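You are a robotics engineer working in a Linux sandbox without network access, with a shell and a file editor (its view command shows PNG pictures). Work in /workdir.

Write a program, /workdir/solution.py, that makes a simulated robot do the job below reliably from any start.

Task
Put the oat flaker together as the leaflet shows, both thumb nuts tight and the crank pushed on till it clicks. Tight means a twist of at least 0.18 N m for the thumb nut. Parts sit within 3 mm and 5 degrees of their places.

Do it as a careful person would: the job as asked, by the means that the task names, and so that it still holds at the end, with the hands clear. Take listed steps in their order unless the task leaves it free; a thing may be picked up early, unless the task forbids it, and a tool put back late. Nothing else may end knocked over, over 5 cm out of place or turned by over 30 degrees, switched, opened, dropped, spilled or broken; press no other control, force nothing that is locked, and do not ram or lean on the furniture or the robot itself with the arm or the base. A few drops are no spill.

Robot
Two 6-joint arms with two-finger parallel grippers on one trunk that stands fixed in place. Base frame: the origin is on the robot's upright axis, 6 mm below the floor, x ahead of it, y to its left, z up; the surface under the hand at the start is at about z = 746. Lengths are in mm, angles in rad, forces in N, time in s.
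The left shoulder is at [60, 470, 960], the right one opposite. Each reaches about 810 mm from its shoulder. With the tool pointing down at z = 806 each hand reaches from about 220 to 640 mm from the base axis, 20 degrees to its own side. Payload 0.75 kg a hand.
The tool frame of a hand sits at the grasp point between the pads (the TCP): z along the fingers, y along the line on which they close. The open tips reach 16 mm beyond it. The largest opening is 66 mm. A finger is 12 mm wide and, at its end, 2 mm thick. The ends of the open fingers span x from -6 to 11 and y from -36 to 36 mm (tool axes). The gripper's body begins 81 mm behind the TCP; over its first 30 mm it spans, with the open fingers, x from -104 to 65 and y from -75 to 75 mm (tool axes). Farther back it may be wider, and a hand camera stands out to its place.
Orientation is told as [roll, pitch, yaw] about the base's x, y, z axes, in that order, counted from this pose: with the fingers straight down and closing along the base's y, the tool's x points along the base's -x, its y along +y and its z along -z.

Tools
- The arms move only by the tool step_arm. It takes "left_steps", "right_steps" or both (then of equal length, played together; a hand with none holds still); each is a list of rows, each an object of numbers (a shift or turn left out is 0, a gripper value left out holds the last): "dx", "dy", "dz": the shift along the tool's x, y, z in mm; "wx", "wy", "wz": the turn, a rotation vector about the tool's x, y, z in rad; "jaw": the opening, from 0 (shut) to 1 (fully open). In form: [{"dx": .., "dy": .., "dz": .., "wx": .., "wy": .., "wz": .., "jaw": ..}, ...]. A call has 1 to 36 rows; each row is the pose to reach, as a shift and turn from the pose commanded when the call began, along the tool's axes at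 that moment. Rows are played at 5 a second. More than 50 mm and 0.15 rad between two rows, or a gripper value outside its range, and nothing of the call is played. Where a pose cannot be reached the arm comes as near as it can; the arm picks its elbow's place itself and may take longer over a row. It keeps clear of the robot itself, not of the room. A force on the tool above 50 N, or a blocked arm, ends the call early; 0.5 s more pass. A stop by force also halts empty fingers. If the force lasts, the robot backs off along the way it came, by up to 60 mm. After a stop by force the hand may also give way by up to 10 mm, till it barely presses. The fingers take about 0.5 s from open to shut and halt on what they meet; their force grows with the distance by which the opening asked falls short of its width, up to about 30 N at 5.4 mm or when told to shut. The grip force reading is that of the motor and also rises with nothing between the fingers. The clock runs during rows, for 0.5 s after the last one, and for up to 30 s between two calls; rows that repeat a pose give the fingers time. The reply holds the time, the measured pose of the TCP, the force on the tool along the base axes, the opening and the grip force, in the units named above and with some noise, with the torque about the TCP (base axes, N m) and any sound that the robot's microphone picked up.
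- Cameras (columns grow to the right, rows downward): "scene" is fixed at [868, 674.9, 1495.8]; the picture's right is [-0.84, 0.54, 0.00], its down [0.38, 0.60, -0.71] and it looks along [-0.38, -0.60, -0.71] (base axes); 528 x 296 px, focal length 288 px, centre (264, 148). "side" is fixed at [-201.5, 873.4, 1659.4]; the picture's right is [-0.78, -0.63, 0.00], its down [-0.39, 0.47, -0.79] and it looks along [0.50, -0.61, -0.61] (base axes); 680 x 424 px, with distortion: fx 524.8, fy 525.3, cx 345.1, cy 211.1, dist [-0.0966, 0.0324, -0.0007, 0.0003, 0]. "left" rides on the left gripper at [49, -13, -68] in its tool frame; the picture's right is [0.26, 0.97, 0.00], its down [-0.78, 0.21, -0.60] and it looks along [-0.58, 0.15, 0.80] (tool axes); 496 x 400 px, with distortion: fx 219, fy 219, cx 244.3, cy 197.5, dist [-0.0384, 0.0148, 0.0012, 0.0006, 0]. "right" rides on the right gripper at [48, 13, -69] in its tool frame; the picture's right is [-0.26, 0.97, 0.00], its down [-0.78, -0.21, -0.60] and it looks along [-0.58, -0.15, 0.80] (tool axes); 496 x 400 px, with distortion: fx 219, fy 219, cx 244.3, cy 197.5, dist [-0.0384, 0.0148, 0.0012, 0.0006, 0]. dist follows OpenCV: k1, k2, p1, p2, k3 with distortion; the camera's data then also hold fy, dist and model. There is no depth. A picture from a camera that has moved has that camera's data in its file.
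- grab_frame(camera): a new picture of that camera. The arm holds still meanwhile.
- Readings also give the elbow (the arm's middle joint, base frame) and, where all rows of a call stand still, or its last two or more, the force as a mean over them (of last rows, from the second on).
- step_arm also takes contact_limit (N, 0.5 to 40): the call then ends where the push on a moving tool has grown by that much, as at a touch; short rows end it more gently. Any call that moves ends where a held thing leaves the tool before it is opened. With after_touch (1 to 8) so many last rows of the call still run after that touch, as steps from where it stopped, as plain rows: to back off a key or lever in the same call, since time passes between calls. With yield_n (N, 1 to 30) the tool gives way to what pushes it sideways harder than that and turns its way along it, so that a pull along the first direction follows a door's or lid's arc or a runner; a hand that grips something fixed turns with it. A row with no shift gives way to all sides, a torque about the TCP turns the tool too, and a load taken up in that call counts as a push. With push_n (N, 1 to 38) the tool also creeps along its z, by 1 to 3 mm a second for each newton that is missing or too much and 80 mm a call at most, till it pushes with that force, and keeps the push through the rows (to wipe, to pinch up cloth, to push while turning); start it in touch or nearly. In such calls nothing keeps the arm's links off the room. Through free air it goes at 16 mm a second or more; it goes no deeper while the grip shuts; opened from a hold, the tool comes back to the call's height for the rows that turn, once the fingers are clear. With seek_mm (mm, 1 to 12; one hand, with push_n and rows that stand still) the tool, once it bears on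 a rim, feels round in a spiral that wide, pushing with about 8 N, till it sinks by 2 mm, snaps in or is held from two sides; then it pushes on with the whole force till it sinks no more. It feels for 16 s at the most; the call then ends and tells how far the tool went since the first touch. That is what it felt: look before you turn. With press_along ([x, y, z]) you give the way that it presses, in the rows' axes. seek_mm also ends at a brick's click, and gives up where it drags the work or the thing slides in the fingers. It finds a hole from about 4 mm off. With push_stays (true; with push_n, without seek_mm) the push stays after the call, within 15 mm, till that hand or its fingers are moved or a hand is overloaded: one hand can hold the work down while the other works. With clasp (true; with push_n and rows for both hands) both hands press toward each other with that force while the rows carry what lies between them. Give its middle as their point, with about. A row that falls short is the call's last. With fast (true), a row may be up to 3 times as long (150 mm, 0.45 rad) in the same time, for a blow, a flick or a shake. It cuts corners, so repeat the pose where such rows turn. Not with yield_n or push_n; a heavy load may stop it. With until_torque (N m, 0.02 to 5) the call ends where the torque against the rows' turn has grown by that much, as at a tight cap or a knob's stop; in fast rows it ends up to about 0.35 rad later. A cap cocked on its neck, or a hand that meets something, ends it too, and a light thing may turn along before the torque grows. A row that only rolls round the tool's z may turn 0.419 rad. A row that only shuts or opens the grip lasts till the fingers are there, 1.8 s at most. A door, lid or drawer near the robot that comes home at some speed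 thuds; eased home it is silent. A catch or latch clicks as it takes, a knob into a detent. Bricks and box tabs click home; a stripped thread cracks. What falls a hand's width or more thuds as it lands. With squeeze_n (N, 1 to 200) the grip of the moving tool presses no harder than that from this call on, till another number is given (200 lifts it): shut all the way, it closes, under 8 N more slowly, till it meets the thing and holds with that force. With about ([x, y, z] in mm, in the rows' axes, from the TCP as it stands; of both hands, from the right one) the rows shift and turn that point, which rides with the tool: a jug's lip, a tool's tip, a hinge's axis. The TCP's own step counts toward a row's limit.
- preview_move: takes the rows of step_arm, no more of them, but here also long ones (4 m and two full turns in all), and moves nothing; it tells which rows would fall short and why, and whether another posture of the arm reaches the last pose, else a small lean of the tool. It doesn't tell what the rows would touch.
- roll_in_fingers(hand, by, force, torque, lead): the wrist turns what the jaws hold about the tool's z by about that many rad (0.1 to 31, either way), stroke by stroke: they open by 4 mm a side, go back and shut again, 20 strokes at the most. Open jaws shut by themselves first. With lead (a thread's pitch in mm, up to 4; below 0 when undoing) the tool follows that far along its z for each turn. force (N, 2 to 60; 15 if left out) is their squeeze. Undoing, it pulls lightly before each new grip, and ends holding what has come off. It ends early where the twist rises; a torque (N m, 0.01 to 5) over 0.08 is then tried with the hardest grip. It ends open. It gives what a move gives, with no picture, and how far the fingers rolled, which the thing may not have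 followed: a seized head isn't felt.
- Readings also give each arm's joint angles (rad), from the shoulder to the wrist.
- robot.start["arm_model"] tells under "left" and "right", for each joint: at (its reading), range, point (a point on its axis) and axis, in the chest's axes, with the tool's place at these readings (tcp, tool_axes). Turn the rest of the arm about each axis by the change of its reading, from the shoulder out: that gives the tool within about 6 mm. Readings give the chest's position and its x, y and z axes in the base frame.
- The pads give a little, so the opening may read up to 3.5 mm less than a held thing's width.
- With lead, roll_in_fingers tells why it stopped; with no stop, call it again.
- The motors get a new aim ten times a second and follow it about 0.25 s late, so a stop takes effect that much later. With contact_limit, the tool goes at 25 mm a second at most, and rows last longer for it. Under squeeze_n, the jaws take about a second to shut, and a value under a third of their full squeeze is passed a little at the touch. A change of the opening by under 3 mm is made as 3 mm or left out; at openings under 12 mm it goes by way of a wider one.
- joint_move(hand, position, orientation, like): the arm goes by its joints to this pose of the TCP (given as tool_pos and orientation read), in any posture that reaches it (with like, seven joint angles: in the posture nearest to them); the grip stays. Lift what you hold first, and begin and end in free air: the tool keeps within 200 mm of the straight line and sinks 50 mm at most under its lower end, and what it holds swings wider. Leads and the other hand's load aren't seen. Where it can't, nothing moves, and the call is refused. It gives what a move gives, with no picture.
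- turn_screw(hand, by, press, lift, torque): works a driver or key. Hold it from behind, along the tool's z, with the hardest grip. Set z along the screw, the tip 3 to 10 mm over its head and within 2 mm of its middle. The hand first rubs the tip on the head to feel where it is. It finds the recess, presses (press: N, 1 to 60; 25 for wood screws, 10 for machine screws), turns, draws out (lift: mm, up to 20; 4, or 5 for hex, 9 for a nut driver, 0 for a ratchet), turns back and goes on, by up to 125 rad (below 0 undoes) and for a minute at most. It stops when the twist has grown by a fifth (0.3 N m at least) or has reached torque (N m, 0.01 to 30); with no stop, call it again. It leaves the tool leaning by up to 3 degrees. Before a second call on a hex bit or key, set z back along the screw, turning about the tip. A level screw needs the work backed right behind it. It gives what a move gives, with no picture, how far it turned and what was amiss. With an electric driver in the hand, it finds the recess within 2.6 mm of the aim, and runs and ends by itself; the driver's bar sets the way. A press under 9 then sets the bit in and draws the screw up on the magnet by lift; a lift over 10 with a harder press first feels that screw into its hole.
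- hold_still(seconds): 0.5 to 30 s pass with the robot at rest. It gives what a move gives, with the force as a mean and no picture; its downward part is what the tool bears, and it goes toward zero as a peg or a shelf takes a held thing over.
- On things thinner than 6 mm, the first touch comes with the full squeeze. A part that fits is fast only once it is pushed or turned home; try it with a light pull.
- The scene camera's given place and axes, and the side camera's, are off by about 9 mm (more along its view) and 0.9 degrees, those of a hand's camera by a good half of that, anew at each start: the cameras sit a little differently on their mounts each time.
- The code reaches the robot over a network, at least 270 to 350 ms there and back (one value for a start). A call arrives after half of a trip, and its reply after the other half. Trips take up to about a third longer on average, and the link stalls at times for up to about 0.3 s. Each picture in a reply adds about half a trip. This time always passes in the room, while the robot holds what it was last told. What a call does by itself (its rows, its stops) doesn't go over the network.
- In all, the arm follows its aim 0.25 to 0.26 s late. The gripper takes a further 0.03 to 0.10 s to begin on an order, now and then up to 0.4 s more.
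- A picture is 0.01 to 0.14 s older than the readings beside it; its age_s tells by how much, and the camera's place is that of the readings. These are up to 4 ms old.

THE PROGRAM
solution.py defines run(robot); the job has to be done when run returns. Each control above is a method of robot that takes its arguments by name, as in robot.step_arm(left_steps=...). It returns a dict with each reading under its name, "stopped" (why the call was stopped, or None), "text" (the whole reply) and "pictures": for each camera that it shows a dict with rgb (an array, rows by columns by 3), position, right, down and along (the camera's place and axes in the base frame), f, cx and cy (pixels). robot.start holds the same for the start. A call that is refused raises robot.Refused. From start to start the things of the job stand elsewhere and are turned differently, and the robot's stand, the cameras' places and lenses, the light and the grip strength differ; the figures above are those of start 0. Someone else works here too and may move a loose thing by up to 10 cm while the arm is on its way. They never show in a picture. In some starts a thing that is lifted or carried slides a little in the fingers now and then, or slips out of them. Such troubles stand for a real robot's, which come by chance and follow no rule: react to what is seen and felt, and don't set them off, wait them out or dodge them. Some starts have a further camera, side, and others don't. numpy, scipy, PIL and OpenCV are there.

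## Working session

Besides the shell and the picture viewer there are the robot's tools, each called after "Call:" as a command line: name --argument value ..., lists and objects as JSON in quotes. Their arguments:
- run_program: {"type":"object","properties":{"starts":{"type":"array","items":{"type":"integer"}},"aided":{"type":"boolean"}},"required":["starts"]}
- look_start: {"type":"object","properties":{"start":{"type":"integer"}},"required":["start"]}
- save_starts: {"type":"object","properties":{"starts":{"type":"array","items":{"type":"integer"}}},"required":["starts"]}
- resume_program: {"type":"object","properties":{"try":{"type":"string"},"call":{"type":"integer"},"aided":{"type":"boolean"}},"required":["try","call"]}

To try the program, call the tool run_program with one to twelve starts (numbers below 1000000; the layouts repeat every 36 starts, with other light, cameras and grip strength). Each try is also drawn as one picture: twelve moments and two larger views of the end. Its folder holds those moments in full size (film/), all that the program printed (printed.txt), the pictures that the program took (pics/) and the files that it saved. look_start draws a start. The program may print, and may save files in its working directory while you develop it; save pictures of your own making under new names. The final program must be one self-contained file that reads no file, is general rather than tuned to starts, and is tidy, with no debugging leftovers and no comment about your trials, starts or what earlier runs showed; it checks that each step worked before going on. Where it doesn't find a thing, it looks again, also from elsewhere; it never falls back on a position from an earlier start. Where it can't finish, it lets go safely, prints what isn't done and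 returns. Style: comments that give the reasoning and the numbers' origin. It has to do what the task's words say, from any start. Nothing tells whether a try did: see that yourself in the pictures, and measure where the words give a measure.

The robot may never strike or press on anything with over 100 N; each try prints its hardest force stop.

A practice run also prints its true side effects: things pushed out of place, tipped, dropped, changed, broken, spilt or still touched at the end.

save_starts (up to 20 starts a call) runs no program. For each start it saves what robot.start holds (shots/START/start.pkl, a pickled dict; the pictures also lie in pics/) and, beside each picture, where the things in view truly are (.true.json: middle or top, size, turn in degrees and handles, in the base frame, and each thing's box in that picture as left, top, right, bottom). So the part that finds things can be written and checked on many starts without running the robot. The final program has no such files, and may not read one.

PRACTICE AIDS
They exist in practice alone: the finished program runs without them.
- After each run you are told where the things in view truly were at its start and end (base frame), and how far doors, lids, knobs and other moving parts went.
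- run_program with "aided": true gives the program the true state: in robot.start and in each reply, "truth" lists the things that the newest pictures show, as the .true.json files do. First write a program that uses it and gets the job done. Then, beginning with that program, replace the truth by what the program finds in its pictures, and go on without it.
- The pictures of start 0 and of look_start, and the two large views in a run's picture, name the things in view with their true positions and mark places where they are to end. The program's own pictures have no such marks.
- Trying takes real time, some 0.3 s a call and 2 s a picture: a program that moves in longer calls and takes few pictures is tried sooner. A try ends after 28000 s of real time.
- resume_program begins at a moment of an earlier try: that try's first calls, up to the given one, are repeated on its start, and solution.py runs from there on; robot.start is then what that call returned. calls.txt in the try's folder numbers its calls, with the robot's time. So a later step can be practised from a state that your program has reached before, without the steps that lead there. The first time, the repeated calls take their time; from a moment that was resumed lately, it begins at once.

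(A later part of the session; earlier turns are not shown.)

```bash
cd /workdir && ls src dev && wc -l src/*.py && tail -50 /tmp/dry8513/log.txt | cut -c1-220
```

```text
dev:
G.json
bases.py
bases.txt
bundle.py
cal.pkl
cmp.py
core.py
data.py
dry.py
e1.py
e2.py
e28.py
e29.py
e3.py
e4.py
e5.py
ed.py
ent.py
ex1.py
ex2.py
ex3.py
ex4.py
ex5.py
fake.py
fitparts.py
geo.py
hooks.py
lg.sh
lib0.py
lib1.py
m.png
m1.png
m2.png
m_scene.png
m_side.png
mk.sh
models0.py
models1.py
mont.py
moved.py
nut.py
old_g_search.py
old_j_scout.py
one.py
prep_011_start1.pkl
prep_011_start10.pkl
prep_011_start14.pkl
prep_011_start2.pkl
prep_011_start3.pkl
prep_011_start4.pkl
prep_011_start5.pkl
prep_011_start7.pkl
prep_011_start8.pkl
prep_011_start9.pkl
probe_rows.pkl
scales.json
sh.py
src_before_028
src_before_032
src_before_034
synth.py
t1.py
t10.py
t11.py
t12.py
t13.py
t14.py
t15.py
t16.py
t17.py
t18.py
t19.py
t2.py
t20.py
t21.py
t22.py
t23.py
t24.py
t25.py
t26.py
t27.py
t3.py
t30.py
t31.py
t32.py
t33.py
t34.py
t35.py
t4.py
t5.py
t6.py
t7.py
t8.py
t9.py
tr.sh
truth.py
v.py
x1.py
x2.py
x3.py
x4.py
x5.py
x6.py
x7.py
x8.py

src:
a_head.py
b_shape.py
c_picture.py
d_links.py
e_parts.py
f_belief.py
g_search.py
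h_room.py
i_arm.py
j_scout.py
k_plan.py
l_steps.py
m_fit.py
n_nut.py
o_crank.py
z_run.py
   107 src/a_head.py
   145 src/b_shape.py
   228 src/c_picture.py
    75 src/d_links.py
   186 src/e_parts.py
   182 src/f_belief.py
   169 src/g_search.py
   113 src/h_room.py
   281 src/i_arm.py
   333 src/j_scout.py
   209 src/k_plan.py
    70 src/l_steps.py
   259 src/m_fit.py
   120 src/n_nut.py
    96 src/o_crank.py
   126 src/z_run.py
  2699 total
 601 1763.3   move right v2 to [489.8 -84.5 854.6] err [0. 0. 0.] [ 0. -0.  0.] w 19.7 F [0, 0, 0]
 602 1765.4   move right v2 to [488.5 -79.6 854.6] err [0. 0. 0.] [ 0. -0.  0.] w 19.7 F [0, 0, 0]
 602 1765.4 ENTRY crank 0 depth 5.0/5.0/10.0 of 10.0
 603 1767.3   move right v2 to [487.8 -76.6 854.6] err [0. 0. 0.] [ 0. -0.  0.] w 19.7 F [0, 0, 0]
 604 1770.2 PRESS 8 False [-20.3  -70.23 100.23] 19.69
 605 1773.1 PRESS 11 False [-23.53 -59.21 102.09] 19.69
 606 1776.0 PRESS 14 False [-27.17 -48.23 104.42] 19.69
 607 1778.9 PRESS 17 False [-30.63 -37.13 107.31] 19.69
 608 1780.4   grip right 35.7 -> 35.7
 609 1783.7   move right v6 to [465.7 -48.  916.8] err [ 0.   0.  -0.1] [-0.  0.  0.] w 35.7 F [0, 0, 0]
 610 1786.0   move left v6 to [442.2  90.1 855.6] err [-0.  0. -0.] [ 0.  0. -0.] w 0.0 F [0, 0, 0]
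 611 1792.3   move left v42 to [ 340.  376. 1070.] err [ 0. -0.  0.] [-0. -0. -0.] w 0.0 F [0, 0, 0]
 611 1792.3 VERIFY crank True up 0.0 aside 0.0 angle 0.0
 612 1799.0   move left v42 to [447.7 100.6 854.2] err [ 0. -0.  0.] [-0.  0.  0.] w 0.0 F [0, 0, 0]
 613 1801.1   move left v6 to [451.6  85.1 854.1] err [-0.  0. -0.] [-0.  0.  0.] w 0.0 F [0, 0, 0]
 614 1803.8   move left v2 to [454.3  74.4 854.1] err [-0.  0. -0.] [-0.  0.  0.] w 0.0 F [0, 0, 0]
 615 1805.1 BRACE left [ -5.75 -10.8    1.5 ] [-0.02 -1.   -0.09] -1.57
 616 1810.2   move right v42 to [ 501.3 -131.1  845.8] err [-0.  -0.  -0.1] [-0.  0. -0.] w 0.0 F [0, 0, 0]
 617 1812.3   move right v6 to [ 497.5 -115.5  845.9] err [-0.  -0.  -0.1] [-0.  0. -0.] w 0.0 F [0, 0, 0]
 618 1815.0   move right v2 to [ 494.8 -104.9  845.9] err [-0. -0. -0.] [-0. -0. -0.] w 0.0 F [0, 0, 0]
 619 1816.7 TEXT step_arm heard: snap
 619 1816.7 BRACE right [-3.81  6.63  0.09] [-0.23  0.94 -0.26] -1.73
 620 1819.0   move right v6 to [ 497.4 -124.5  845.6] err [-0.1 -0.  -0.4] [-0.   0.1  0. ] w 0.0 F [0, 0, 0]
 621 1821.3   move left v6 to [442.2  90.1 855.6] err [-0.   0.  -0.1] [ 0.  0. -0.] w 0.0 F [0, 0, 0]
 622 1827.6   move left v42 to [ 340.  376. 1070.] err [ 0. -0.  0.] [-0. -0. -0.] w 0.0 F [0, 0, 0]
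 623 1830.9   move right v6 to [ 505.7 -156.9  888.9] err [-0.1 -0.  -0.3] [-0.  0.  0.] w 0.0 F [0, 0, 0]
 623 1830.9 VERIFY crank True up 0.0 aside 0.0 angle 0.0
 623 1830.9 CP attempt brush
 623 1830.9 TAKE brush left cost 0.4 tilt 30 w 14.0 spot None
 624 1836.2   move right v42 to [ 340. -376. 1070.] err [ 0.  0. -0.] [-0.  0.  0.] w 13.5 F [0, 0, 0]
 625 1840.9   move left v42 to [391.8 240.5 863.8] err [0. 0. 0.] [ 0. -0. -0.] w 44.5 F [0, 0, 0]
 626 1843.6   move left v6 to [389.9 248.8 831.9] err [ 0. -0.  0.] [-0. -0.  0.] w 44.5 F [0, 0, 0]
 627 1845.9   move left v6 to [388.6 254.3 810.7] err [ 0. -0.  0.] [-0. -0.  0.] w 44.5 F [0, 0, 0]
 628 1847.4   grip left 0.0 -> 13.5
 629 1850.1   move left v7 to [388.5 254.4 855.6] err [-0.1  0.1 -0.1] [0. 0. 0.] w 13.5 F [0, 0, 0]
 629 1850.1   load [33.97  0.   64.3 ] doubt [1.41 0.82 1.41 1.8  3.04 2.35]
 630 1857.6   move left v28 to [417.4  72.9 860.6] err [ 0. -0.  0.] [-0. -0.  0.] w 13.5 F [0, 0, 0]
 631 1861.5   move right v42 to [404.3 -63.1 922.5] err [0. 0. 0.] [ 0. -0. -0.] w 66.0 F [0, 0, 0]
 632 1863.0   move left v6 to [417.4  72.9 855.6] err [ 0. -0.  0.] [-0. -0.  0.] w 13.5 F [0, 0, 0]
 632 1863.0   load [33.97  0.   64.3 ] doubt [1.73 0.85 1.73 1.89 3.49 2.42]
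 633 1864.5   move left v6 to [417.4  72.9 852.6] err [ 0. -0.  0.] [-0. -0.  0.] w 13.5 F [0, 0, 0]
 634 1867.0   move left v2 to [417.4  72.9 843.6] err [ 0. -0.  0.] [-0. -0.  0.] w 13.5 F [0, 0, 0]
 635 1869.1   move left v2 to [417.4  72.9 838.6] err [ 0. -0.  0.] [-0. -0.  0.] w 13.5 F [0, 0, 0]
 635 1869.1 ENTRY brush 0 depth 5.0/5.0/10.0 of 10.0
 636 1873.0   move right v42 to [ 340. -376. 1070.] err [ 0.  0. -0.] [0. 0. 0.] w 66.0 F [0, 0, 0]
 637 1875.7   move left v2 to [417.4  72.9 828.4] err [ 0. -0.  0.] [-0. -0.  0.] w 13.5 F [0, 0, 0]
 637 1875.7 SEAT brush height 0.0
 638 1877.2   grip left 29.5 -> 29.5
 639 1880.5   move left v6 to [413.9  86.7 881.6] err [-0.  0.  0.] [-0. -0. -0.] w 29.5 F [0, 0, 0]
 639 1880.5 VERIFY brush True up 0.0 aside 0.0 angle 0.0
```

```bash
cd /workdir && cat src/z_run.py src/k_plan.py src/l_steps.py
```

```text
# ---------------------------------------------------------------- the job

class Job:
    ATTEMPTS = 9  # for each step; a part may have to be set down and taken anew up to three times

    def __init__(self, robot):
        self.belief = Belief()
        self.room = Room(self.belief)
        self.arms = {hand: Arm(robot, self.belief, self.room, hand) for hand in HANDS}
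        self.scout = Scout(self.belief, self.room, self.arms)
        self.fitter, self.steps, self.doubts = Fitter(self.scout), leaflet(), []
        self.arms["left"].note(robot.start)
        for hand, arm in self.arms.items():
            arm.aim = self.belief.q[hand].copy()

    def prepare(self):
        scout = self.scout
        for hand, arm in self.arms.items():
            arm.jump(joints_for(hand, PARKED[hand]))
        self.persist(scout.find_base)
        for hand in ("right", "left"):
            self.persist(scout.calibrate, self.arms[hand])
            self.persist(scout.survey, hand, [kind for kind in KIT if KIT[kind][0] == hand])

    @staticmethod
    def persist(look, *arguments):
        for _ in range(2):
            with contextlib.suppress(Trouble):
                return look(*arguments)
        return look(*arguments)

    def fetch(self, step):
        """Takes a part of the step's kind one leg on: to its seat, or to a spot from which it can be taken better."""
        scout, fitter = self.scout, self.fitter
        bodies = [body for body in scout.loose if body.kind == step.kind]
        bodies = [body for body in bodies if step.near(scout, body.T)] or bodies
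        legs = [Planner(scout, body).first_leg(step) for body in bodies]
        if not any(legs):
            legs = [Planner(scout, body, bold=True).first_leg(step) for body in bodies]
        if not any(legs):
            # they may have been seen wrongly
            for body in bodies:
                scout.forget(body)
            raise NoWay(f"no grip takes a {step.kind} to its place" if legs else f"no {step.kind} is to be seen")
        leg = min(filter(None, legs), key=lambda leg: leg.cost)
        arm = fitter.take(leg)
        planner = Planner(scout, leg.body)
        seat = planner.best_pose([planner.seat(step)] * (leg.spot is None))
        if seat is None:
            fitter.set_down(arm, leg.spot)
        elif step.kind == "crank":
            Press(fitter).put_on(Guide(fitter, arm, step, seat))
        else:
            fitter.insert(Guide(fitter, arm, step, seat))
            fitter.let_go(arm)
        return arm

    def attempt(self, step):
        scout, fitter = self.scout, self.fitter
        arm = min(self.arms.values(), key=lambda a: np.linalg.norm(gap(a.tool, scout.base.T)[:3]))
        if scout.strayed:
            self.arms[OTHER[arm.hand]].park()
            scout.find_flaker(arm)
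        if scout.lost_at is not None or not step.body and not any(body.kind == step.kind for body in scout.loose):
            scout.find_again()
        if not step.body:
            arm = self.fetch(step)
        if step.body and step.kind == "nut":
            fitter.verify(arm, step, max(0, THREAD - step.turns))
            spanner = Spanner(fitter, step)
            tight, arm = spanner.run(), spanner.arm
            LOG('TWIST', tight, step.turns, spanner.arm.hand, spanner.tilt / DEG, len(spanner.axes))
            self.doubts += [f"the {step.name} wasn't felt to get tight"] * (not tight)
        if step.body and step.kind == "crank":
            arm, press = self.arms["right"], Press(fitter)
            for _ in range(2):
                if not press.clicked:
                    fitter.verify(arm, step, END_PLAY)
                    press.drive(step.body)
            self.doubts += ["the crank wasn't heard to click"] * (not press.clicked)
        if step.body:
            fitter.verify(arm, step)
            step.done = True

    def recover(self, step):
        """Gets both hands empty and clear, the idle one first, and notes a part that has fallen."""
        for arm in sorted(self.arms.values(), key=lambda a: bool(a.load)):
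            for _ in range(3):
                with contextlib.suppress(Trouble):
                    self.fitter.clear(arm, step)
                    break
            # what fell over its guide may have dropped in, so that is looked for there first
            if arm.dropped and arm.dropped is not step.body:
                self.scout.forget(arm.dropped)
            arm.dropped = None
        step.turns *= bool(step.body)

    def work(self):
        """Each part goes on top of the last, so the work ends at a step that can't be done."""
        for step in self.steps:
            for _ in range(self.ATTEMPTS):
                try:
                    if not step.done and not any(arm.load for arm in self.arms.values()):
                        self.attempt(step)
                except Trouble as trouble:
                    LOG('TROUBLE', trouble)
                    self.recover(step)
            if not step.done:
                return

    def finish(self):
        for arm in self.arms.values():
            with contextlib.suppress(Trouble):
                arm.park()
        undone = [step.name for step in self.steps if not step.done]
        print("Not fitted: " + ", ".join(undone) if undone else "The oat flaker is together", *self.doubts, sep="; ")


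def run(robot):
    job = Job(robot)
    try:
        job.prepare()
        job.work()
    except Trouble as trouble:
        print(trouble)
    job.finish()
# ---------------------------------------------------------------- choosing a grip

PAD = np.array([3.2, 0, 11])  # the middle of what grips, in the tool frame: the fingers touch near their tips
LIFT = 45  # clears the pegs and holders on the trays
# Where a part may be pinched: the point between the pads, the line on which they close, the
# width there, and what it costs beside the best place.  The dearest are for parts that have fallen over.
PINCHES = {
    "side": [((0, 0, 76), Y, 18, 0), ((46, 0, 105), Y, 18, 6), ((46, 0, 50), Y, 18, 6), ((46, 0, 100), X, 18.2, 6)],
    "nut": [((0, 0, 12), X, 25, 0), ((0, 0, 15), X, 25, 2)],
    "block": [((0, 0, 11), Y, 18, 0), ((0, 0, 15), Y, 18, 1), ((29, 0, 14), Y, 18, 5), ((0, 0, 4.5), Y, 18, 5),
              ((0, 4.5, 9.8), Z, BLOCK_HIGH, 5)],
    "clamp": [((0, 0, 10), Y, 18, 0), ((0, 0, 13), Y, 18, 1.5), ((24, 0, 11), Y, 18, 4), ((0, 4.5, 8), Z, CLAMP_HIGH, 5)],
    "plate": [((0, y, 8.5), X, 53.8, y / 70) for y in (0, 30, 55)] + [((21.9, 0, 8.5), X, 10.8, 2.5)],
    "cup": [((0, 0, 44), X, 55, 0), ((26, 0, 44), X, 3, .8)], "brush": [((0, 0, 66), X, 15, 0)],
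    "long roller": [((0, -1, 0), X, 34, 0)], "short roller": [((0, 0, 0), X, 34, 0)],
    "hopper": [((46.6, 0, 76), X, 3, 0)], "lid": [((0, 0, 31), X, 24, 0)],
    "crank": [((0, -5.5, 0), rot(a * DEG * Y) @ Z, 21.6, abs(a) / 25) for a in (0, 15, -15, 30, -30)]
    + [((0, -36, -72), Z, 21.6, 3)],
}
# Parts that the hand can't turn from face to face are let go aslant and tip the rest of the way:
# by so many degrees, some less than would balance them on their edge.
TIPS = {"block": 36, "clamp": 38, "nut": 22}


def grips_for(kind, size):
    """All ways of holding a kind of part: the tool's pose in the part's frame, the width and the cost."""
    found, part = [], (SHAPES[kind], np.eye(4), size)
    for point, axis, width, cost in PINCHES[kind]:
        first = Y if axis[2] else -Z
        # the wall of a hollow can only be reached from above its rim
        wall = width < 12
        leans = np.arange(-45, 46, 7.5) if wall else np.arange(-180, 180, 7.5)
        for lean, sign in itertools.product(leans * DEG, (1, -1)):
            z = rot(lean * axis) @ first
            R = np.c_[np.cross(sign * axis, z), sign * axis, z]
            G = pose(np.multiply(point, size) - R @ PAD, R)
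            shapes = Room.hand_shapes(width * size + 6)[2 * wall:]
            if all(apart(shape, (G @ T)[None], 1, *part, 5)[0] > margin + .5 for shape, T, margin in shapes):
                # seen end on, the brush is only a ragged tuft
                end_on = kind == "brush" and abs(unit(carry(G, (48, 0, -70)) - carry(G, PAD))[2]) > .94
                found.append((G, width * size, cost + 2.5 * end_on))
    return found


def withdrawn(tools, distance):
    """Tool poses drawn back and up, in the plane between the fingers."""
    y, z = tools[..., :3, 1], tools[..., :3, 2]
    back = tools.copy()
    back[..., :3, 3] += distance * unit(Z - y[..., 2:] * y - z)
    return back


class Stop:
    """A place where a part is taken up or set down, with the cost of each grip there for each hand.

    `poses` are the part's equivalent poses, `lift` is its straight way out and `spare` how much
    wider than the part the fingers open.  Closing fingers turn a loose part square to themselves,
    so the hand may come askew by one of the `twists`.  Room is checked only for grips that a plan
    would use.  `then` is the stop at which a part that was let go here comes to rest.
    """

    def __init__(self, planner, poses, lift, spare, twists=(0 * Z,)):
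        self.planner, self.poses, self.lift, self.spare, self.then = planner, poses, lift, spare, self
        square = poses[None] @ planner.grips[:, None] @ pose(PAD)
        self.tools = np.tile(square, (1, len(twists), 1, 1))
        self.tools[..., :3, :3] = np.concatenate([rot(twist) @ square[..., :3, :3] for twist in twists], 1)
        self.tools = self.tools @ pose(-PAD)
        skews = np.repeat(np.linalg.norm(twists, axis=1), len(poses))
        self.spans = planner.widths[:, None] + 16 * skews
        down = -self.tools[..., 2, 2]
        fit = down > .25
        self.costs = np.full((2,) + down.shape, np.inf)
        self.checked = np.zeros(self.costs.shape, bool)
        for cost, hand in zip(self.costs, HANDS):
            # upright is steadiest
            cost[fit] = strain(hand, self.way(self.tools[fit]), planner.slack).max(0) + 1.5 * (1 - down[fit])
            cost += planner.tolls[:, None] / 2 + skews / (8 * DEG)

    def way(self, tools):
        lifts = [np.pad(t * self.lift[:, None], ((0, 1), (3, 0))) for t in (0, .5, 1)]
        return np.array([tools + lift for lift in lifts] + [withdrawn(tools, 25), withdrawn(tools, 55)])

    def check(self, side, grip):
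        """Adds the cost of tight room to that grip's best poses; says if there was any left to check."""
        costs, checked, planner = self.costs[side, grip], self.checked[side, grip], self.planner
        if checked[costs.argmin()] or costs.min() == np.inf:
            return False
        some = [i for i in np.argsort(costs) if np.isfinite(costs[i]) and not checked[i]][:6]
        tools = self.way(self.tools[grip, some]).reshape(-1, 4, 4)
        opening = min(66, self.spans[grip, some].max() + self.spare)
        any_gap = planner.room.clearance(HANDS[side], tools, opening, but=[planner.body], cap=3, alone=True)
        loose_gap = planner.room.beside(tools, opening, planner.neighbours, 12)
        any_gap, loose_gap = (g.reshape(-1, len(some)).min(0) for g in (any_gap, loose_gap))
        tight = .25 * (3 - any_gap) ** 1.5 + 2.5 * (1 - loose_gap / 12) ** 2
        costs[some] += np.where(any_gap > -.5 - 2 * planner.slack, tight, np.inf)
        checked[some] = True
        return True


class Planner:
    """Finds the hand and grip that take a part to its seat, if need be by way of spots on the table.

    For a part that is held there is only the grip it has.  Then, and if `bold`, the limits are taken less strictly.
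    """

    REGRIP = 3.0  # the cost of setting a part down and taking it anew

    def __init__(self, scout, body, bold=False):
        self.scout, self.room, self.body, self.size = scout, scout.room, body, scout.belief.size
        self.slack = bold or bool(body.hand)
        grips = [(inv(body.T), scout.belief.jaws[body.hand], 0)] if body.hand else grips_for(body.kind, self.size)
        self.grips, self.widths, self.tolls = (np.array(column) for column in zip(*grips))
        self.neighbours = [(b.shape, b.T, self.size) for b in scout.loose if b is not body]

    def stop_at(self, T, twists=(0 * Z,), lift=LIFT * Z, spare=10):
        return Stop(self, turned(T, *SYMMETRY[self.body.kind]), lift, spare, twists)

    def twists(self):
        """A light bar turns readily on the table.  If need be any part is turned, or tipped toward a shoulder."""
        skews = (0, 8, -8, 16, -16, 24, -24) if self.slack or self.body.kind in ("block", "clamp") else (0,)
        tips = [a * unit(np.cross(self.body.T[:3, 3] - SHOULDER[hand], Z)) for hand in HANDS for a in (10, 20)]
        return [(a * Z + tip) * DEG for a in skews[:1 + 6 * SYMMETRY[self.body.kind][1]] for tip in [0] + tips * self.slack]

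    def seat(self, step):
        stop = Stop(self, *step.ends(self.scout), 4)
        if step.kind == "crank":
            # it is pushed by its hub, and the left hand has to hold against that
            stop.costs[HANDS.index("left")] = stop.costs[:, self.grips[:, 2, 3] < -40] = np.inf
        return stop

    def spots(self, any_face):
        """Free places on the table before the base, where both arms reach, and on the trays."""
        body, scout, found = self.body, self.scout, []
        points = carry(self.room.frame, [(-140, y, 0) for y in (0, 50, -50, 100, -100)]
                       + [(x, y, 0) for x in (-120, -40, 40) for y in (240, -240)])
        points[:, 2] = scout.floor_under(points)
        for point, (rest, yaws) in itertools.product(points, square_rests(body.kind, self.size)[:None if any_face else 1]):
            for yaw in np.arange(0, yaws[-1] + .01, 30 * DEG):
                T = level(point, yaw) @ rest
                if self.room.free(body.shape, T, [body] + scout.trays) > 12 and self.room.free(body.shape, T, [body]) > 1:
                    found.append(self.stop_at(T))
                    if any_face and body.kind in TIPS:
                        found += [self.aslant(found[-1], sign * TIPS[body.kind] * DEG) for sign in (1, -1)]
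        return found

    def aslant(self, spot, angle):
        """The stop from which the part tips onto that spot."""
        T, hull = spot.poses[0], self.body.shape.hull * self.size
        U = tipped(T, carry(T, self.body.shape.middle), angle * T[:3, 0])
        stop = self.stop_at(shifted(U, (carry(T, hull)[:, 2].min() - carry(U, hull)[:, 2].min() + 2) * Z), spare=4)
        stop.then = spot
        stop.costs += 2
        return stop

    @classmethod
    def cheapest(cls, start, spots, goal):
        """The cost and the legs (from, to, hand's number, grip) of the best way, as far as costs are known."""
        holding, ways = start.costs.min(2), []
        putting, taking = (np.array([stop.costs.min(2) for stop in stops]) for stops in (spots, [s.then for s in spots]))
        came, best = [], (np.inf, [])
        for _ in range(4 if spots else 1):
            total = holding + goal.costs.min(2)
            if total.min() < best[0]:
                grip, to, legs = np.unravel_index(total.argmin(), total.shape), goal, []
                for taken_at, put_with in zip(came[::-1], ways[::-1]):
                    legs.insert(0, (spots[taken_at[grip]].then, to, *grip))
                    to, grip = spots[taken_at[grip]], np.unravel_index(put_with[taken_at[grip]], total.shape)
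                best = total.min(), [(start, to, *grip)] + legs
            if spots:
                put = (holding + putting).reshape(len(spots), -1)
                taken = taking + put.min(1)[:, None, None] + cls.REGRIP
                ways.append(put.argmin(1))
                came.append(taken.argmin(0))
                holding = taken.min(0)
        return best

    def first_leg(self, step):
        """The first move on the cheapest way of a part that lies in the room."""
        goal, spots = self.seat(step), []
        lift = goal.lift if step.near(self.scout, self.body.T) else LIFT * Z
        start = self.stop_at(self.body.T, self.twists(), 7 * Z if step.threads(self.scout, self.body.T) else lift)
        while True:
            cost, legs = self.cheapest(start, spots, goal)
            if any(stop.check(side, grip) for *ends, side, grip in legs for stop in ends):
                continue
            if cost > self.REGRIP + .5 and not spots and (spots := self.spots(not upright(self.body.kind, self.body.T))):
                continue
            if not legs:
                return None
            _, to, side, grip = legs[0]
            best = grip, start.costs[side, grip].argmin()
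            return Leg(cost, self.body, HANDS[side], start.tools[best], self.grips[grip], self.widths[grip],
                       start.spans[best], start.lift, None if to is goal else to.poses[0])

    def best_pose(self, stops):
        """The easiest pose at any of these stops for the part that is held; None if there is none."""
        side = HANDS.index(self.body.hand)
        while stops:
            stop = min(stops, key=lambda s: s.costs[side, 0].min())
            if not stop.check(side, 0):
                costs = stop.costs[side, 0]
                return stop.poses[costs.argmin()] if costs.min() < np.inf else None
        return None


# `tool` is where the hand takes the part, `span` how wide that is to the open fingers, `grip`
# how it then holds it, and `spot` None if it goes to its seat.
Leg = collections.namedtuple("Leg", "cost body hand tool grip width span lift spot")

# ---------------------------------------------------------------- the leaflet

GROOVE, RECESS, BLOCK_Z = 6.5, 5.0, 80.0
AXLE_Z, CLAMP_Z = BLOCK_Z + SEAT_FLOOR + SHAFT, BLOCK_Z + BLOCK_HIGH
PLATE_Z = CLAMP_Z + CLAMP_HIGH
NUT_Z = PLATE_Z + PLATE_HIGH
HOPPER_Z = NUT_Z - 15
THREAD = 6.1  # how far above its seat a nut's thread takes; the pitch is 1 mm
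END_PLAY = 2.8  # how far a roller can slide either way between the blocks


class Step:
    """A part's seat on the base.  It comes in against `way`, and has to pass `rims` that far before the seat.

    `drop` is how far before the seat it may be let go, where the fingers have no room to go on.
    """

    def __init__(self, kind, seat, *rims, drop=0.0, way=Z):
        self.kind, self.seat, self.drop, self.way = kind, np.array(seat, float), drop, way
        self.mouth, self.rims = rims[0], rims
        self.name = kind if KIT[kind][1] == 1 else ("left " if seat[1] > 0 else "right ") + kind
        self.body = None  # the part, once it has come to its guide
        self.done, self.turns = False, 0.0

    def place(self, scout):
        return scout.base.T @ pose(self.seat * scout.belief.size)

    def poses(self, scout, height=0.0):
        """The poses in which the part is that far from its seat; the crank may point any way."""
        T = self.place(scout) @ pose(height * self.way)
        return turned(T, *((Y, 0) if self.kind == "crank" else SYMMETRY[self.kind]))

    def ends(self, scout):
        """The poses in which the part may be let go, and its straight way out from there."""
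        return self.poses(scout, self.drop), scout.base.T[:3, :3] @ self.way * (self.mouth * scout.belief.size + 12)

    def miss(self, scout, T):
        """How far a pose is from the seat: along the way, across it, and by what angle."""
        local, (axis, steps) = inv(self.place(scout)) @ T, SYMMETRY[self.kind]
        if steps == 2:
            angle = min(np.linalg.norm(gap(T, seat)[3:]) for seat in self.poses(scout))
        else:
            axis = Y if self.kind == "crank" else axis
            angle = math.acos(np.clip(axis @ local[:3, :3] @ axis, -1, 1))
        return local[:3, 3] @ self.way, np.linalg.norm(np.cross(local[:3, 3], self.way)), angle

    def near(self, scout, T):
        """Whether a part at T is in its guide, or lies over it."""
        height, aside, _ = self.miss(scout, T)
        return aside < 30 and -8 < height < self.mouth + 25

    def threads(self, scout, T):
        """Whether a part at T is on the rod, so that it can't fall off."""
        height, aside, _ = self.miss(scout, T)
        return self.seat[2] + self.mouth > ROD_TOP - 1 > self.seat[2] and height < self.mouth * scout.belief.size - 4 and aside < 5


def leaflet():
    def pair(kind, z, *rims, drop=0.0):
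        return [Step(kind, (0, y, z), ROD_TOP - z, *rims, drop=drop) for y in (ROD_Y, -ROD_Y)]

    # The two rollers are one step; with the rear one in first, the hand can lean away from it.
    # First a roller's ends have to pass between the blocks, then its shafts into their slots.
    rollers = [Step(kind, (x, 0, AXLE_Z), 22, 10.5, drop=2) for kind, x in (("short roller", SEAT_X), ("long roller", -SEAT_X))]
    return ([Step("cup", (0, 0, -RECESS), RECESS)] + pair("side", -GROOVE, GROOVE) + pair("block", BLOCK_Z) + rollers
            + pair("clamp", CLAMP_Z, drop=3) + [Step("plate", (0, 0, PLATE_Z), ROD_TOP - PLATE_Z)]
            + pair("nut", NUT_Z, drop=THREAD) + [Step("hopper", (0, 0, HOPPER_Z), 15), Step("lid", (0, 0, HOPPER_Z + 79), 7)]
            + [Step("crank", (-SEAT_X, -76, AXLE_Z), 15.4 + END_PLAY, drop=END_PLAY, way=-Y), Step("brush", SOCKET, 21.7)])
```

```bash
cd /workdir && cat src/m_fit.py dev/dry.py dev/mk.sh; ls -dt /tmp/dry* | head -5
```

```text
# ---------------------------------------------------------------- handling the parts

class Guide:
    """The straight way of a held part into its seat.  Heights count from the seat, along that way.

    The arm is soft, so a part that bears on something just stays behind its aim, at about 0.7 N a mm.
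    """

    def __init__(self, fitter, arm, step, seat):
        self.fitter, self.scout, self.arm, self.step, self.body = fitter, fitter.scout, arm, step, arm.load
        self.seat = shifted(inv(self.scout.base.T) @ seat, -step.drop * step.way)
        self.rims = [rim * arm.belief.size for rim in step.rims]
        self.aside = 0 * X  # how far the way was felt to lie from where it was seen

    def tool(self, height, aside=0 * X, turn=0.0):
        offset = np.r_[height * self.step.way + self.aside + aside, turn * self.step.way]
        return self.scout.base.T @ nudge(self.seat, offset) @ inv(self.body.T)

    @property
    def place(self):
        return gap(inv(self.scout.base.T) @ self.arm.belief.where(self.body), self.seat)[:3]

    @property
    def reached(self):
        return self.place @ self.step.way

    def push(self, height):
        self.arm.belief.jolt(self.scout.flaker, (.7, .7, .1, .001, .001, .007))
        self.arm.slide(self.tool(height), 2 if abs(self.reached - height) < 15 else 4, free=False, rest=1)

    def stir(self, reach, force):
        """Rubs the part lightly over what it bears on, till it sinks.

        The arm is too soft round its waist to drag a part that way against friction.  So the part
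        is shaken the stiff way, and while it slides it also drifts across, to one side and the other.
        """
        arm, way, stall, base = self.arm, self.step.way, self.reached, self.scout.base.T[:3, :3]
        stiff = unit(np.cross(way, np.cross(Z, (arm.tool[:3, 3] - SHOULDER[arm.hand]) @ base)))
        for rows in np.arange(1, 81).reshape(-1, 8):
            drifts = np.interp(rows, (0, 16, 48, 80), (0, .45, -.9, .9))[:, None] * np.cross(way, stiff)
            path = arm.path_through([
                self.tool(stall, reach * (drift + math.sin(i * math.pi / 4) * stiff), .006 * reach * math.sin(i / 2))
                for i, drift in zip(rows, drifts)])
            if path is None:
                return
            arm.send([aim + arm.lead(-force * base @ way) for aim in arm.aims_for(path)[0]])
            LOG('   at', self.place)
            if self.reached < stall - 1.5:
                self.aside = self.place - self.reached * way
                return

    def enter(self, rim, *observers):
        """Gets the part past a rim, whose height is known to about 3 mm."""
        depth = min(10, rim - self.step.drop + 2)
        for reach in (4, -4, 5.5, -5.5):
            self.aside = 0 * X
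            self.arm.approach(self.tool(rim + 7), 3)
            self.fitter.check_load(self.arm, *observers)
            self.scout.confirm()
            self.arm.approach(self.tool(rim + 4), 1, across=self.step.way)
            self.push(rim - 5)
            stall = self.reached
            if stall > rim - 3:
                self.stir(reach, 2.5)
            second = rim - self.reached  #DEV
            self.push(rim - depth)
            LOG('ENTRY', self.step.name, (4, -4, 5.5, -5.5).index(reach), 'depth %.1f/%.1f/%.1f of %.1f' % (rim - stall, second, rim - self.reached, depth))
            if self.reached < np.clip(stall, rim, rim + 4) - .45 * depth:
                return
            self.push(rim + 7)
        raise Trouble(f"the {self.step.name} doesn't find its way in")

    def lower(self, height):
        """Goes down the guide in stages; a part that cocks and jams on the way is eased and shaken."""
        for reach in (2, -2.5, 3, 0):
            stages = np.linspace(self.reached, height, 2 + int(abs(self.reached - height) / 25))
            for stage in stages[1:]:
                if self.reached > stage + 1:
                    self.push(stage)
                if self.reached > stage + 4:
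                    break
            else:
                return
            LOG('JAM', self.step.name, self.reached, stage)
            self.push(self.reached + 1)
            self.fitter.check_load(self.arm)
            self.aside = 0 * X
            if reach and self.reached > height + 4:
                self.push(self.reached - 5)
                self.stir(reach, 3.5)
        # from a little way up it may still settle by its own weight
        if self.reached > height + 25:
            raise Trouble(f"the {self.step.name} jams on its way down")


class Fitter:
    """Takes parts up, sets them down and fits them."""

    # how a part may have gone astray in the fingers: along the pads, round them, or any way
    SLIPS = (8, .5, 8, .01, .04, .01), (4, 2, 4, .08, .25, .08), (10, 6, 10, .25, .35, .25)

    def __init__(self, scout):
        self.scout, self.belief, self.room, self.arms = scout, scout.belief, scout.room, scout.arms
        self.taken_from = self.taken_with = None  # the part's pose and the tool's at the last grip

    def opening_for(self, tool, body, width, least, most):
        """The opening that is halfway between a part and what stands beside it, on the way to or from `tool`."""
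        way, spares = np.array([withdrawn(tool, back) for back in (0, 10, 25)]), np.arange(least, 2 * most + 3, 3)
        gaps = np.array([self.room.beside(way, width + spare, self.room.things([body]), 1).min() for spare in spares])
        return min(66, width + max(least, spares[np.argmin(np.r_[gaps[1:] > gaps[0] - .7, 0])] / 2))

    def take(self, leg):
        arm, body, scout = self.arms[leg.hand], leg.body, self.scout
        wanted, views = inv(body.T) @ leg.tool, []
        self.arms[OTHER[leg.hand]].park()
        arm.opening = self.opening_for(leg.tool, body, leg.span, 7, 30)
        arm.travel(withdrawn(leg.tool, 55))
        self.belief.loosen(body, (2.5, 2.5, 1.5, .01, .01, .03))
        for back in (22, 0):
            pic = scout.glance(arm)
            scout.review(arm, pic)
            scout.confirm()
            views.append(View(self.belief, arm.hand, pic))
            arm.approach(withdrawn(body.T @ wanted, back), 2 + back / 10)
        arm.grip(0)
        width = arm.width + .45  # as the pads give
        if body.kind in TWINS and scout.reconsider(body, views, (body.T @ leg.grip)[:3, 1], width):
            raise Trouble(f"the {body.kind} lies on another face than it seemed")
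        if not -4 < width - leg.width < 6.5:
            self.belief.loosen(body, (4, 4, 2, .05, .05, .1))
            raise Trouble(f"the fingers closed to {arm.width:.0f} mm on the {body.kind}")
        # the fingers square the part up to themselves, but leave it as it was within their plane
        offset = gap(inv(body.T @ wanted) @ arm.tool, np.eye(4)) * [1, 0, 1, 0, 1, 0]
        self.taken_from, self.taken_with, arm.hold = body.T, arm.tool, arm.width
        body.T, body.hand = inv(leg.grip @ nudge(np.eye(4), offset)), arm.hand
        self.belief.open(body, (1, .8, 1, .03, .03 + self.belief.doubt(body)[3:5].max(), .04))
        arm.slide(shifted(arm.tool, leg.lift), 7, free=False)
        self.check_load(arm)
        return arm

    def check_load(self, arm, *observers):
        """Measures how the part sits in the fingers, in which it may have slid."""
        body = arm.load
        self.belief.loosen(body, (1, .2, 1, .01, .03, .01))
        seen = [self.scout.refresh(arm, self.scout.glance(arm), body, *self.SLIPS)]
        seen += [self.scout.refresh(viewer, self.scout.glance(viewer), body, *self.SLIPS * (not seen[0]))
                 for viewer in observers]
        if any(seen):
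            return
        LOG('UNSEEN', body.kind, seen)
        if arm.width < .3 * arm.hold:
            arm.lose()
        if False in seen and body.kind != "brush":
            raise Trouble(f"the {body.kind} doesn't sit in the fingers as it should")

    def let_go(self, arm):
        body = arm.load
        opening = self.opening_for(arm.tool, body, arm.width + 2, 4, 14)
        self.belief.release(body, (1, 1, 2, .03, .03, .03))
        arm.grip(opening)
        arm.withdraw()

    def set_down(self, arm, spot=None):
        """Stands the part that is held on the spot or, if the grip doesn't allow that, on any free one."""
        body, planner = arm.load, Planner(self.scout, arm.load)
        T = planner.best_pose([] if spot is None else [planner.stop_at(spot, spare=4)])
        for any_face in (False, True):
            T = planner.best_pose(planner.spots(any_face)) if T is None else T
        T = self.taken_with @ body.T if T is None else T
        self.arms[OTHER[arm.hand]].park()
        arm.travel(shifted(T, 35 * Z) @ inv(body.T))
        with contextlib.suppress(Trouble):
            self.check_load(arm)
        if arm.load:
            arm.approach(shifted(T, 5 * Z) @ inv(body.T), 2)
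            arm.slide(shifted(T, -2 * Z) @ inv(body.T), 3, free=False)
            self.let_go(arm)
            flat = levelled(body.kind, body.T)
            flat[2, 3] += carry(T, body.shape.hull)[:, 2].min() - carry(flat, body.shape.hull)[:, 2].min()
            fall = np.linalg.norm(gap(flat, body.T)[3:])
            body.T = flat
            self.belief.open(body, (3 + 8 * fall, 3 + 8 * fall, 2, .02, .02, .05 + .3 * fall))
            self.scout.review(arm, self.scout.glance(arm))

    def offer(self, guide):
        """Brings the part before its guide."""
        self.arms[OTHER[guide.arm.hand]].park()
        guide.arm.travel(guide.tool(guide.rims[0] + 12))
        guide.step.body = guide.body

    def insert(self, guide):
        """Lines the part up with both cameras, and takes it down to its seat."""
        step, other = guide.step, self.arms[OTHER[guide.arm.hand]]
        if step.threads(self.scout, self.belief.where(guide.body)):
            step.body = guide.body
        else:
            self.offer(guide)
            self.scout.watch(other, guide.body)
            guide.enter(guide.rims[0], other)
            other.park()
        for rim in guide.rims[1:]:
            guide.lower(rim + 7)
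            guide.enter(rim)
        guide.lower(step.drop)
        LOG('SEAT', step.name, 'height %.1f' % guide.reached)

    def verify(self, arm, step, height=0.0):
        """Checks that the part which was let go has come down to that height, from three sides if need be."""
        scout, body, astray, votes = self.scout, step.body, [], []
        left_at, seats = body.T, step.poses(scout, height)
        seats = sorted(seats, key=lambda T: np.linalg.norm(gap(T, left_at)[3:]))[:24 if step.kind == "crank" else 1]
        for viewer in (arm, self.arms[OTHER[arm.hand]], arm):
            if votes:
                self.arms[OTHER[viewer.hand]].park()
                scout.watch(viewer, body)
            pic = scout.glance(viewer)
            scout.confirm()
            for T in seats + [left_at]:
                self.belief.rest_on(body, T, scout.base, (2, 2, 4, .04, .15 if step.kind == "crank" else .04, .07))
                votes.append(scout.refresh(viewer, pic, body))
                above, aside, angle = step.miss(scout, body.T)
                if votes[-1] or len(seats) < 2: LOG('VERIFY', step.name, votes[-1], 'up %.1f aside %.1f angle %.1f' % (above - height, aside, angle / DEG))  #DEV
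                # a part that has missed its guide rests on a rim, at least 4 mm up or 5 degrees askew
                if votes[-1] and above < height + 3.2 and aside < 5 and angle < 4.5 * DEG:
                    return self.settle(body, seats[0] if T is left_at else T)
                astray += [body.T] * bool(votes[-1])
        if not astray and False not in votes and step.miss(scout, left_at)[0] < step.drop + 4:
            return self.settle(body, seats[0])  # it was felt to go home, and no picture says otherwise
        step.body, body.fitted = None, False
        if astray:
            self.belief.rest_on(body, astray[-1], scout.base, (2, 2, 2, .04, .04, .04))
        else:
            scout.forget(body)
        raise Trouble(f"the {step.name} is not in its seat")

    def settle(self, body, T):
        self.belief.rest_on(body, T, self.scout.base, (.6, .6, 3, .01, .01, .01))
        body.fitted = True

    def clear(self, arm, step):
        """Gets a hand empty and away from the work, whatever has gone wrong."""
        if arm.load:
            T = self.belief.where(arm.load)
            if step.threads(self.scout, T):
                # pulled up, it might jam and take the flaker along
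                step.body = arm.load
                return self.let_go(arm)
            if step.near(self.scout, T):
                out = max(0, step.mouth + 12 - step.miss(self.scout, T)[0]) * self.scout.base.T[:3, :3] @ step.way
                arm.slide(shifted(arm.tool, out), 4, free=False)
            step.body = None
            # rollers and the brush are only safe in their holders
            return self.set_down(arm, self.taken_from if step.kind in ("long roller", "short roller", "brush") else None)
        if arm.opening < max(arm.width - 2, 1):
            arm.grip(arm.width + 10)
        if arm.gaps([arm.joints])[0] < 15:
            arm.withdraw()


"""dry.py RUN...: kinematic dry run of solution.py's work() from a prepared belief; pictures are stubbed"""
import sys,os,pickle,glob,time
os.environ["OMP_NUM_THREADS"]=os.environ["OPENBLAS_NUM_THREADS"]="1"
os.makedirs('/tmp/dry%d'%os.getpid(),exist_ok=True); os.chdir('/tmp/dry%d'%os.getpid())
exec(compile(open('/workdir/solution.py').read(),'/workdir/solution.py','exec'))
class Fake:
    class Refused(Exception): pass
    def __init__(s): s.start={}; s.t=0; s.stop=0
    def bind(s,job):
        s.job=job; s.cmd={h:job.arms[h].aim.copy() for h in HANDS}; s.q={h:job.belief.q[h].copy() for h in HANDS}; s.w=dict(job.belief.jaws)
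    def rep(s,stopped=None):
        r=dict(stopped=stopped,text='',time_s=s.t)
        for h in HANDS:
            sg=-1 if h=='left' else 1
            r[h+'_joint angles']=np.insert(s.q[h]*[sg,1,1,sg,1,sg],2,0); T=tool_at(h,s.q[h]); r[h+'_tool_pos']=T[:3,3]; r[h+'_orientation']=Rotation.from_matrix(T[:3,:3]@FINGERS_DOWN).as_euler('xyz'); r[h+'_gripper_width']=s.w[h]; r[h+'_ft_force']=[0,0,0]; r[h+'_moment']=[0,0,0]
        return r
    def go(s,h,T):
        c=joints_for(h,T); assert np.isfinite(c).all(),'unreachable'; s.cmd[h]=c; tau=s.job.belief.torques(h,c); d=Arm.DRAG+Arm.DRAG_PER_TORQUE*abs(tau)
        s.q[h]=np.clip(s.q[h],c+Arm.SAG*tau-d,c+Arm.SAG*tau+d); s.t+=.2
    def joint_move(s,hand,position,orientation,like): s.go(hand,pose(position,Rotation.from_euler('xyz',orientation).as_matrix()@FINGERS_DOWN)); return s.rep()
    def hold_still(s,seconds): return s.rep()
    def step_arm(s,**k):
        for h in HANDS:
            if h+'_steps' in k:
                T=tool_at(h,s.cmd[h]); assert len(k[h+'_steps'])<=36
                for r in k[h+'_steps']:
                    s.go(h,T@pose([r['dx'],r['dy'],r['dz']],rot([r['wx'],r['wy'],r['wz']]))); s.w[h]=max(r['jaw']*66,s.stop if r['jaw']==0 and not (_S.get('kind')=='crank' and any(st.kind=='crank' and st.body for st in s.job.steps) and not s.job.arms[h].load) else 0)
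        s.t+=.9; r=s.rep(); r['text']='heard: snap'*('left_steps' in k and 'right_steps' in k and not s.job.arms['right'].load); return r
Arm.look=lambda s:None; Scout.glance=lambda s,a:None; Scout.review=lambda s,a,p:None; Scout.refresh=lambda s,*a:True; Scout.find_again=lambda s:None
View=lambda *a:None; Scout.reconsider=lambda *a:False
_check=lambda n:LOG('CP',n)
fake=Fake(); _wrap(Fitter,'take',before=lambda s,l: setattr(fake,'stop',l.width-.45))
exec(open('/workdir/dev/synth.py').read())
_wrap(Fitter,'take',before=lambda s,l: _S['legs'].append((round(l.cost,1),l.body.kind)))
for run_ in sys.argv[1:]:
    _S['legs']=[]; LOG('=====',run_)
    _S['robot']=_Spy(fake); _S['n']=0; fake.t=0; f='/workdir/dev/prep_%s.pkl'%run_; t=time.time()
    job=_S['job']=synth(int(run_)%36,None,int(run_)//36) if run_.isdigit() else _loads(open(f,'rb').read()) if os.path.exists(f) else _loads(pickle.load(open(sorted(glob.glob('/workdir/runs/%s/cp/*.pkl'%run_))[0],'rb'))['job'])
    for a in job.arms.values(): a.robot=_S['robot']
    job.fitter=Fitter(job.scout); job.steps=[]; _upgrade(job)
    job.scout.lost_at=None; job.room.unseen=0; job.fitter=Fitter(job.scout); fake.bind(job); have={k:len(job.scout.of_kind(k)) for k in KIT}; job.steps=[]
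    for st in leaflet():
        if have[st.kind]: have[st.kind]-=1; job.steps.append(st)
    try: job.work(); res='ok'
    except Trouble as e: res=repr(e)
    print(run_,res,'calls',_S['n'],'sim %.0f cpu %.0f'%(fake.t,time.time()-t),'legs',len(_S['legs']),[(float(c),k) for c,k in _S['legs'] if c>7],'NOT DONE '*any(not s.done for s in job.steps),*[s.name for s in job.steps if not s.done][:1],os.getcwd()*any(not s.done for s in job.steps),flush=True)
#!/bin/bash
# usage: mk.sh [extra.py ...]  -> solution.py with dev hooks
cd /workdir; cat src/*.py dev/hooks.py "$@" > solution.py; python -m py_compile solution.py
/tmp/dry8513
/tmp/dry8514
/tmp/dry6495
/tmp/dry6494
/tmp/dry6456
```

```bash
cd /workdir && (timeout 500 python dev/dry.py 4 2>&1 | tail -20); d=$(ls -dt /tmp/dry* | head -1); grep -v "move \|grip " $d/log.txt | tail -50 | cut -c1-200
```

```text
4 ok calls 137 sim 404 cpu 15 legs 17 [] NOT DONE  right block /tmp/dry8586
  File "/workdir/solution.py", line 2754, in <lambda>
    _wrap(Fitter,'take',before=lambda s,l: LOG('TAKE',l.body.kind,l.hand,'cost %.1f tilt %.0f w %.1f'%(l.cost,math.acos(-l.tool[2,2])/DEG,l.width),'spot',None if l.spot is None else np.round(l.spot[:3
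                                                                                                              ~~~~~~~~~^^^^^^^^^^^^^^
ValueError: math domain error

 137  403.9 TROUBLE bug
 137  403.9 CP attempt right block
 137  403.9 BUG Error in g
    r=f(*a,**k)
  File "/workdir/solution.py", line 2737, in g
    r=f(*a,**k)
  File "/workdir/solution.py", line 2640, in attempt
    arm = self.fetch(step)
  File "/workdir/solution.py", line 2619, in fetch
    arm = fitter.take(leg)
  File "/workdir/solution.py", line 2737, in g
    r=f(*a,**k)
  File "/workdir/solution.py", line 2737, in g
    r=f(*a,**k)
  File "/workdir/solution.py", line 2736, in g
    if before: before(*a,**k)
               ~~~~~~^^^^^^^^
  File "/workdir/solution.py", line 2754, in <lambda>
    _wrap(Fitter,'take',before=lambda s,l: LOG('TAKE',l.body.kind,l.hand,'cost %.1f tilt %.0f w %.1f'%(l.cost,math.acos(-l.tool[2,2])/DEG,l.width),'spot',None if l.spot is None else np.round(l.spot[:3
                                                                                                              ~~~~~~~~~^^^^^^^^^^^^^^
ValueError: math domain error

 137  403.9 TROUBLE bug
 137  403.9 CP attempt right block
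 137  403.9 BUG Error in g
    r=f(*a,**k)
  File "/workdir/solution.py", line 2737, in g
    r=f(*a,**k)
  File "/workdir/solution.py", line 2640, in attempt
    arm = self.fetch(step)
  File "/workdir/solution.py", line 2619, in fetch
    arm = fitter.take(leg)
  File "/workdir/solution.py", line 2737, in g
    r=f(*a,**k)
  File "/workdir/solution.py", line 2737, in g
    r=f(*a,**k)
  File "/workdir/solution.py", line 2736, in g
    if before: before(*a,**k)
               ~~~~~~^^^^^^^^
  File "/workdir/solution.py", line 2754, in <lambda>
    _wrap(Fitter,'take',before=lambda s,l: LOG('TAKE',l.body.kind,l.hand,'cost %.1f tilt %.0f w %.1f'%(l.cost,math.acos(-l.tool[2,2])/DEG,l.width),'spot',None if l.spot is None else np.round(l.spot[:3
                                                                                                              ~~~~~~~~~^^^^^^^^^^^^^^
ValueError: math domain error

 137  403.9 TROUBLE bug
```

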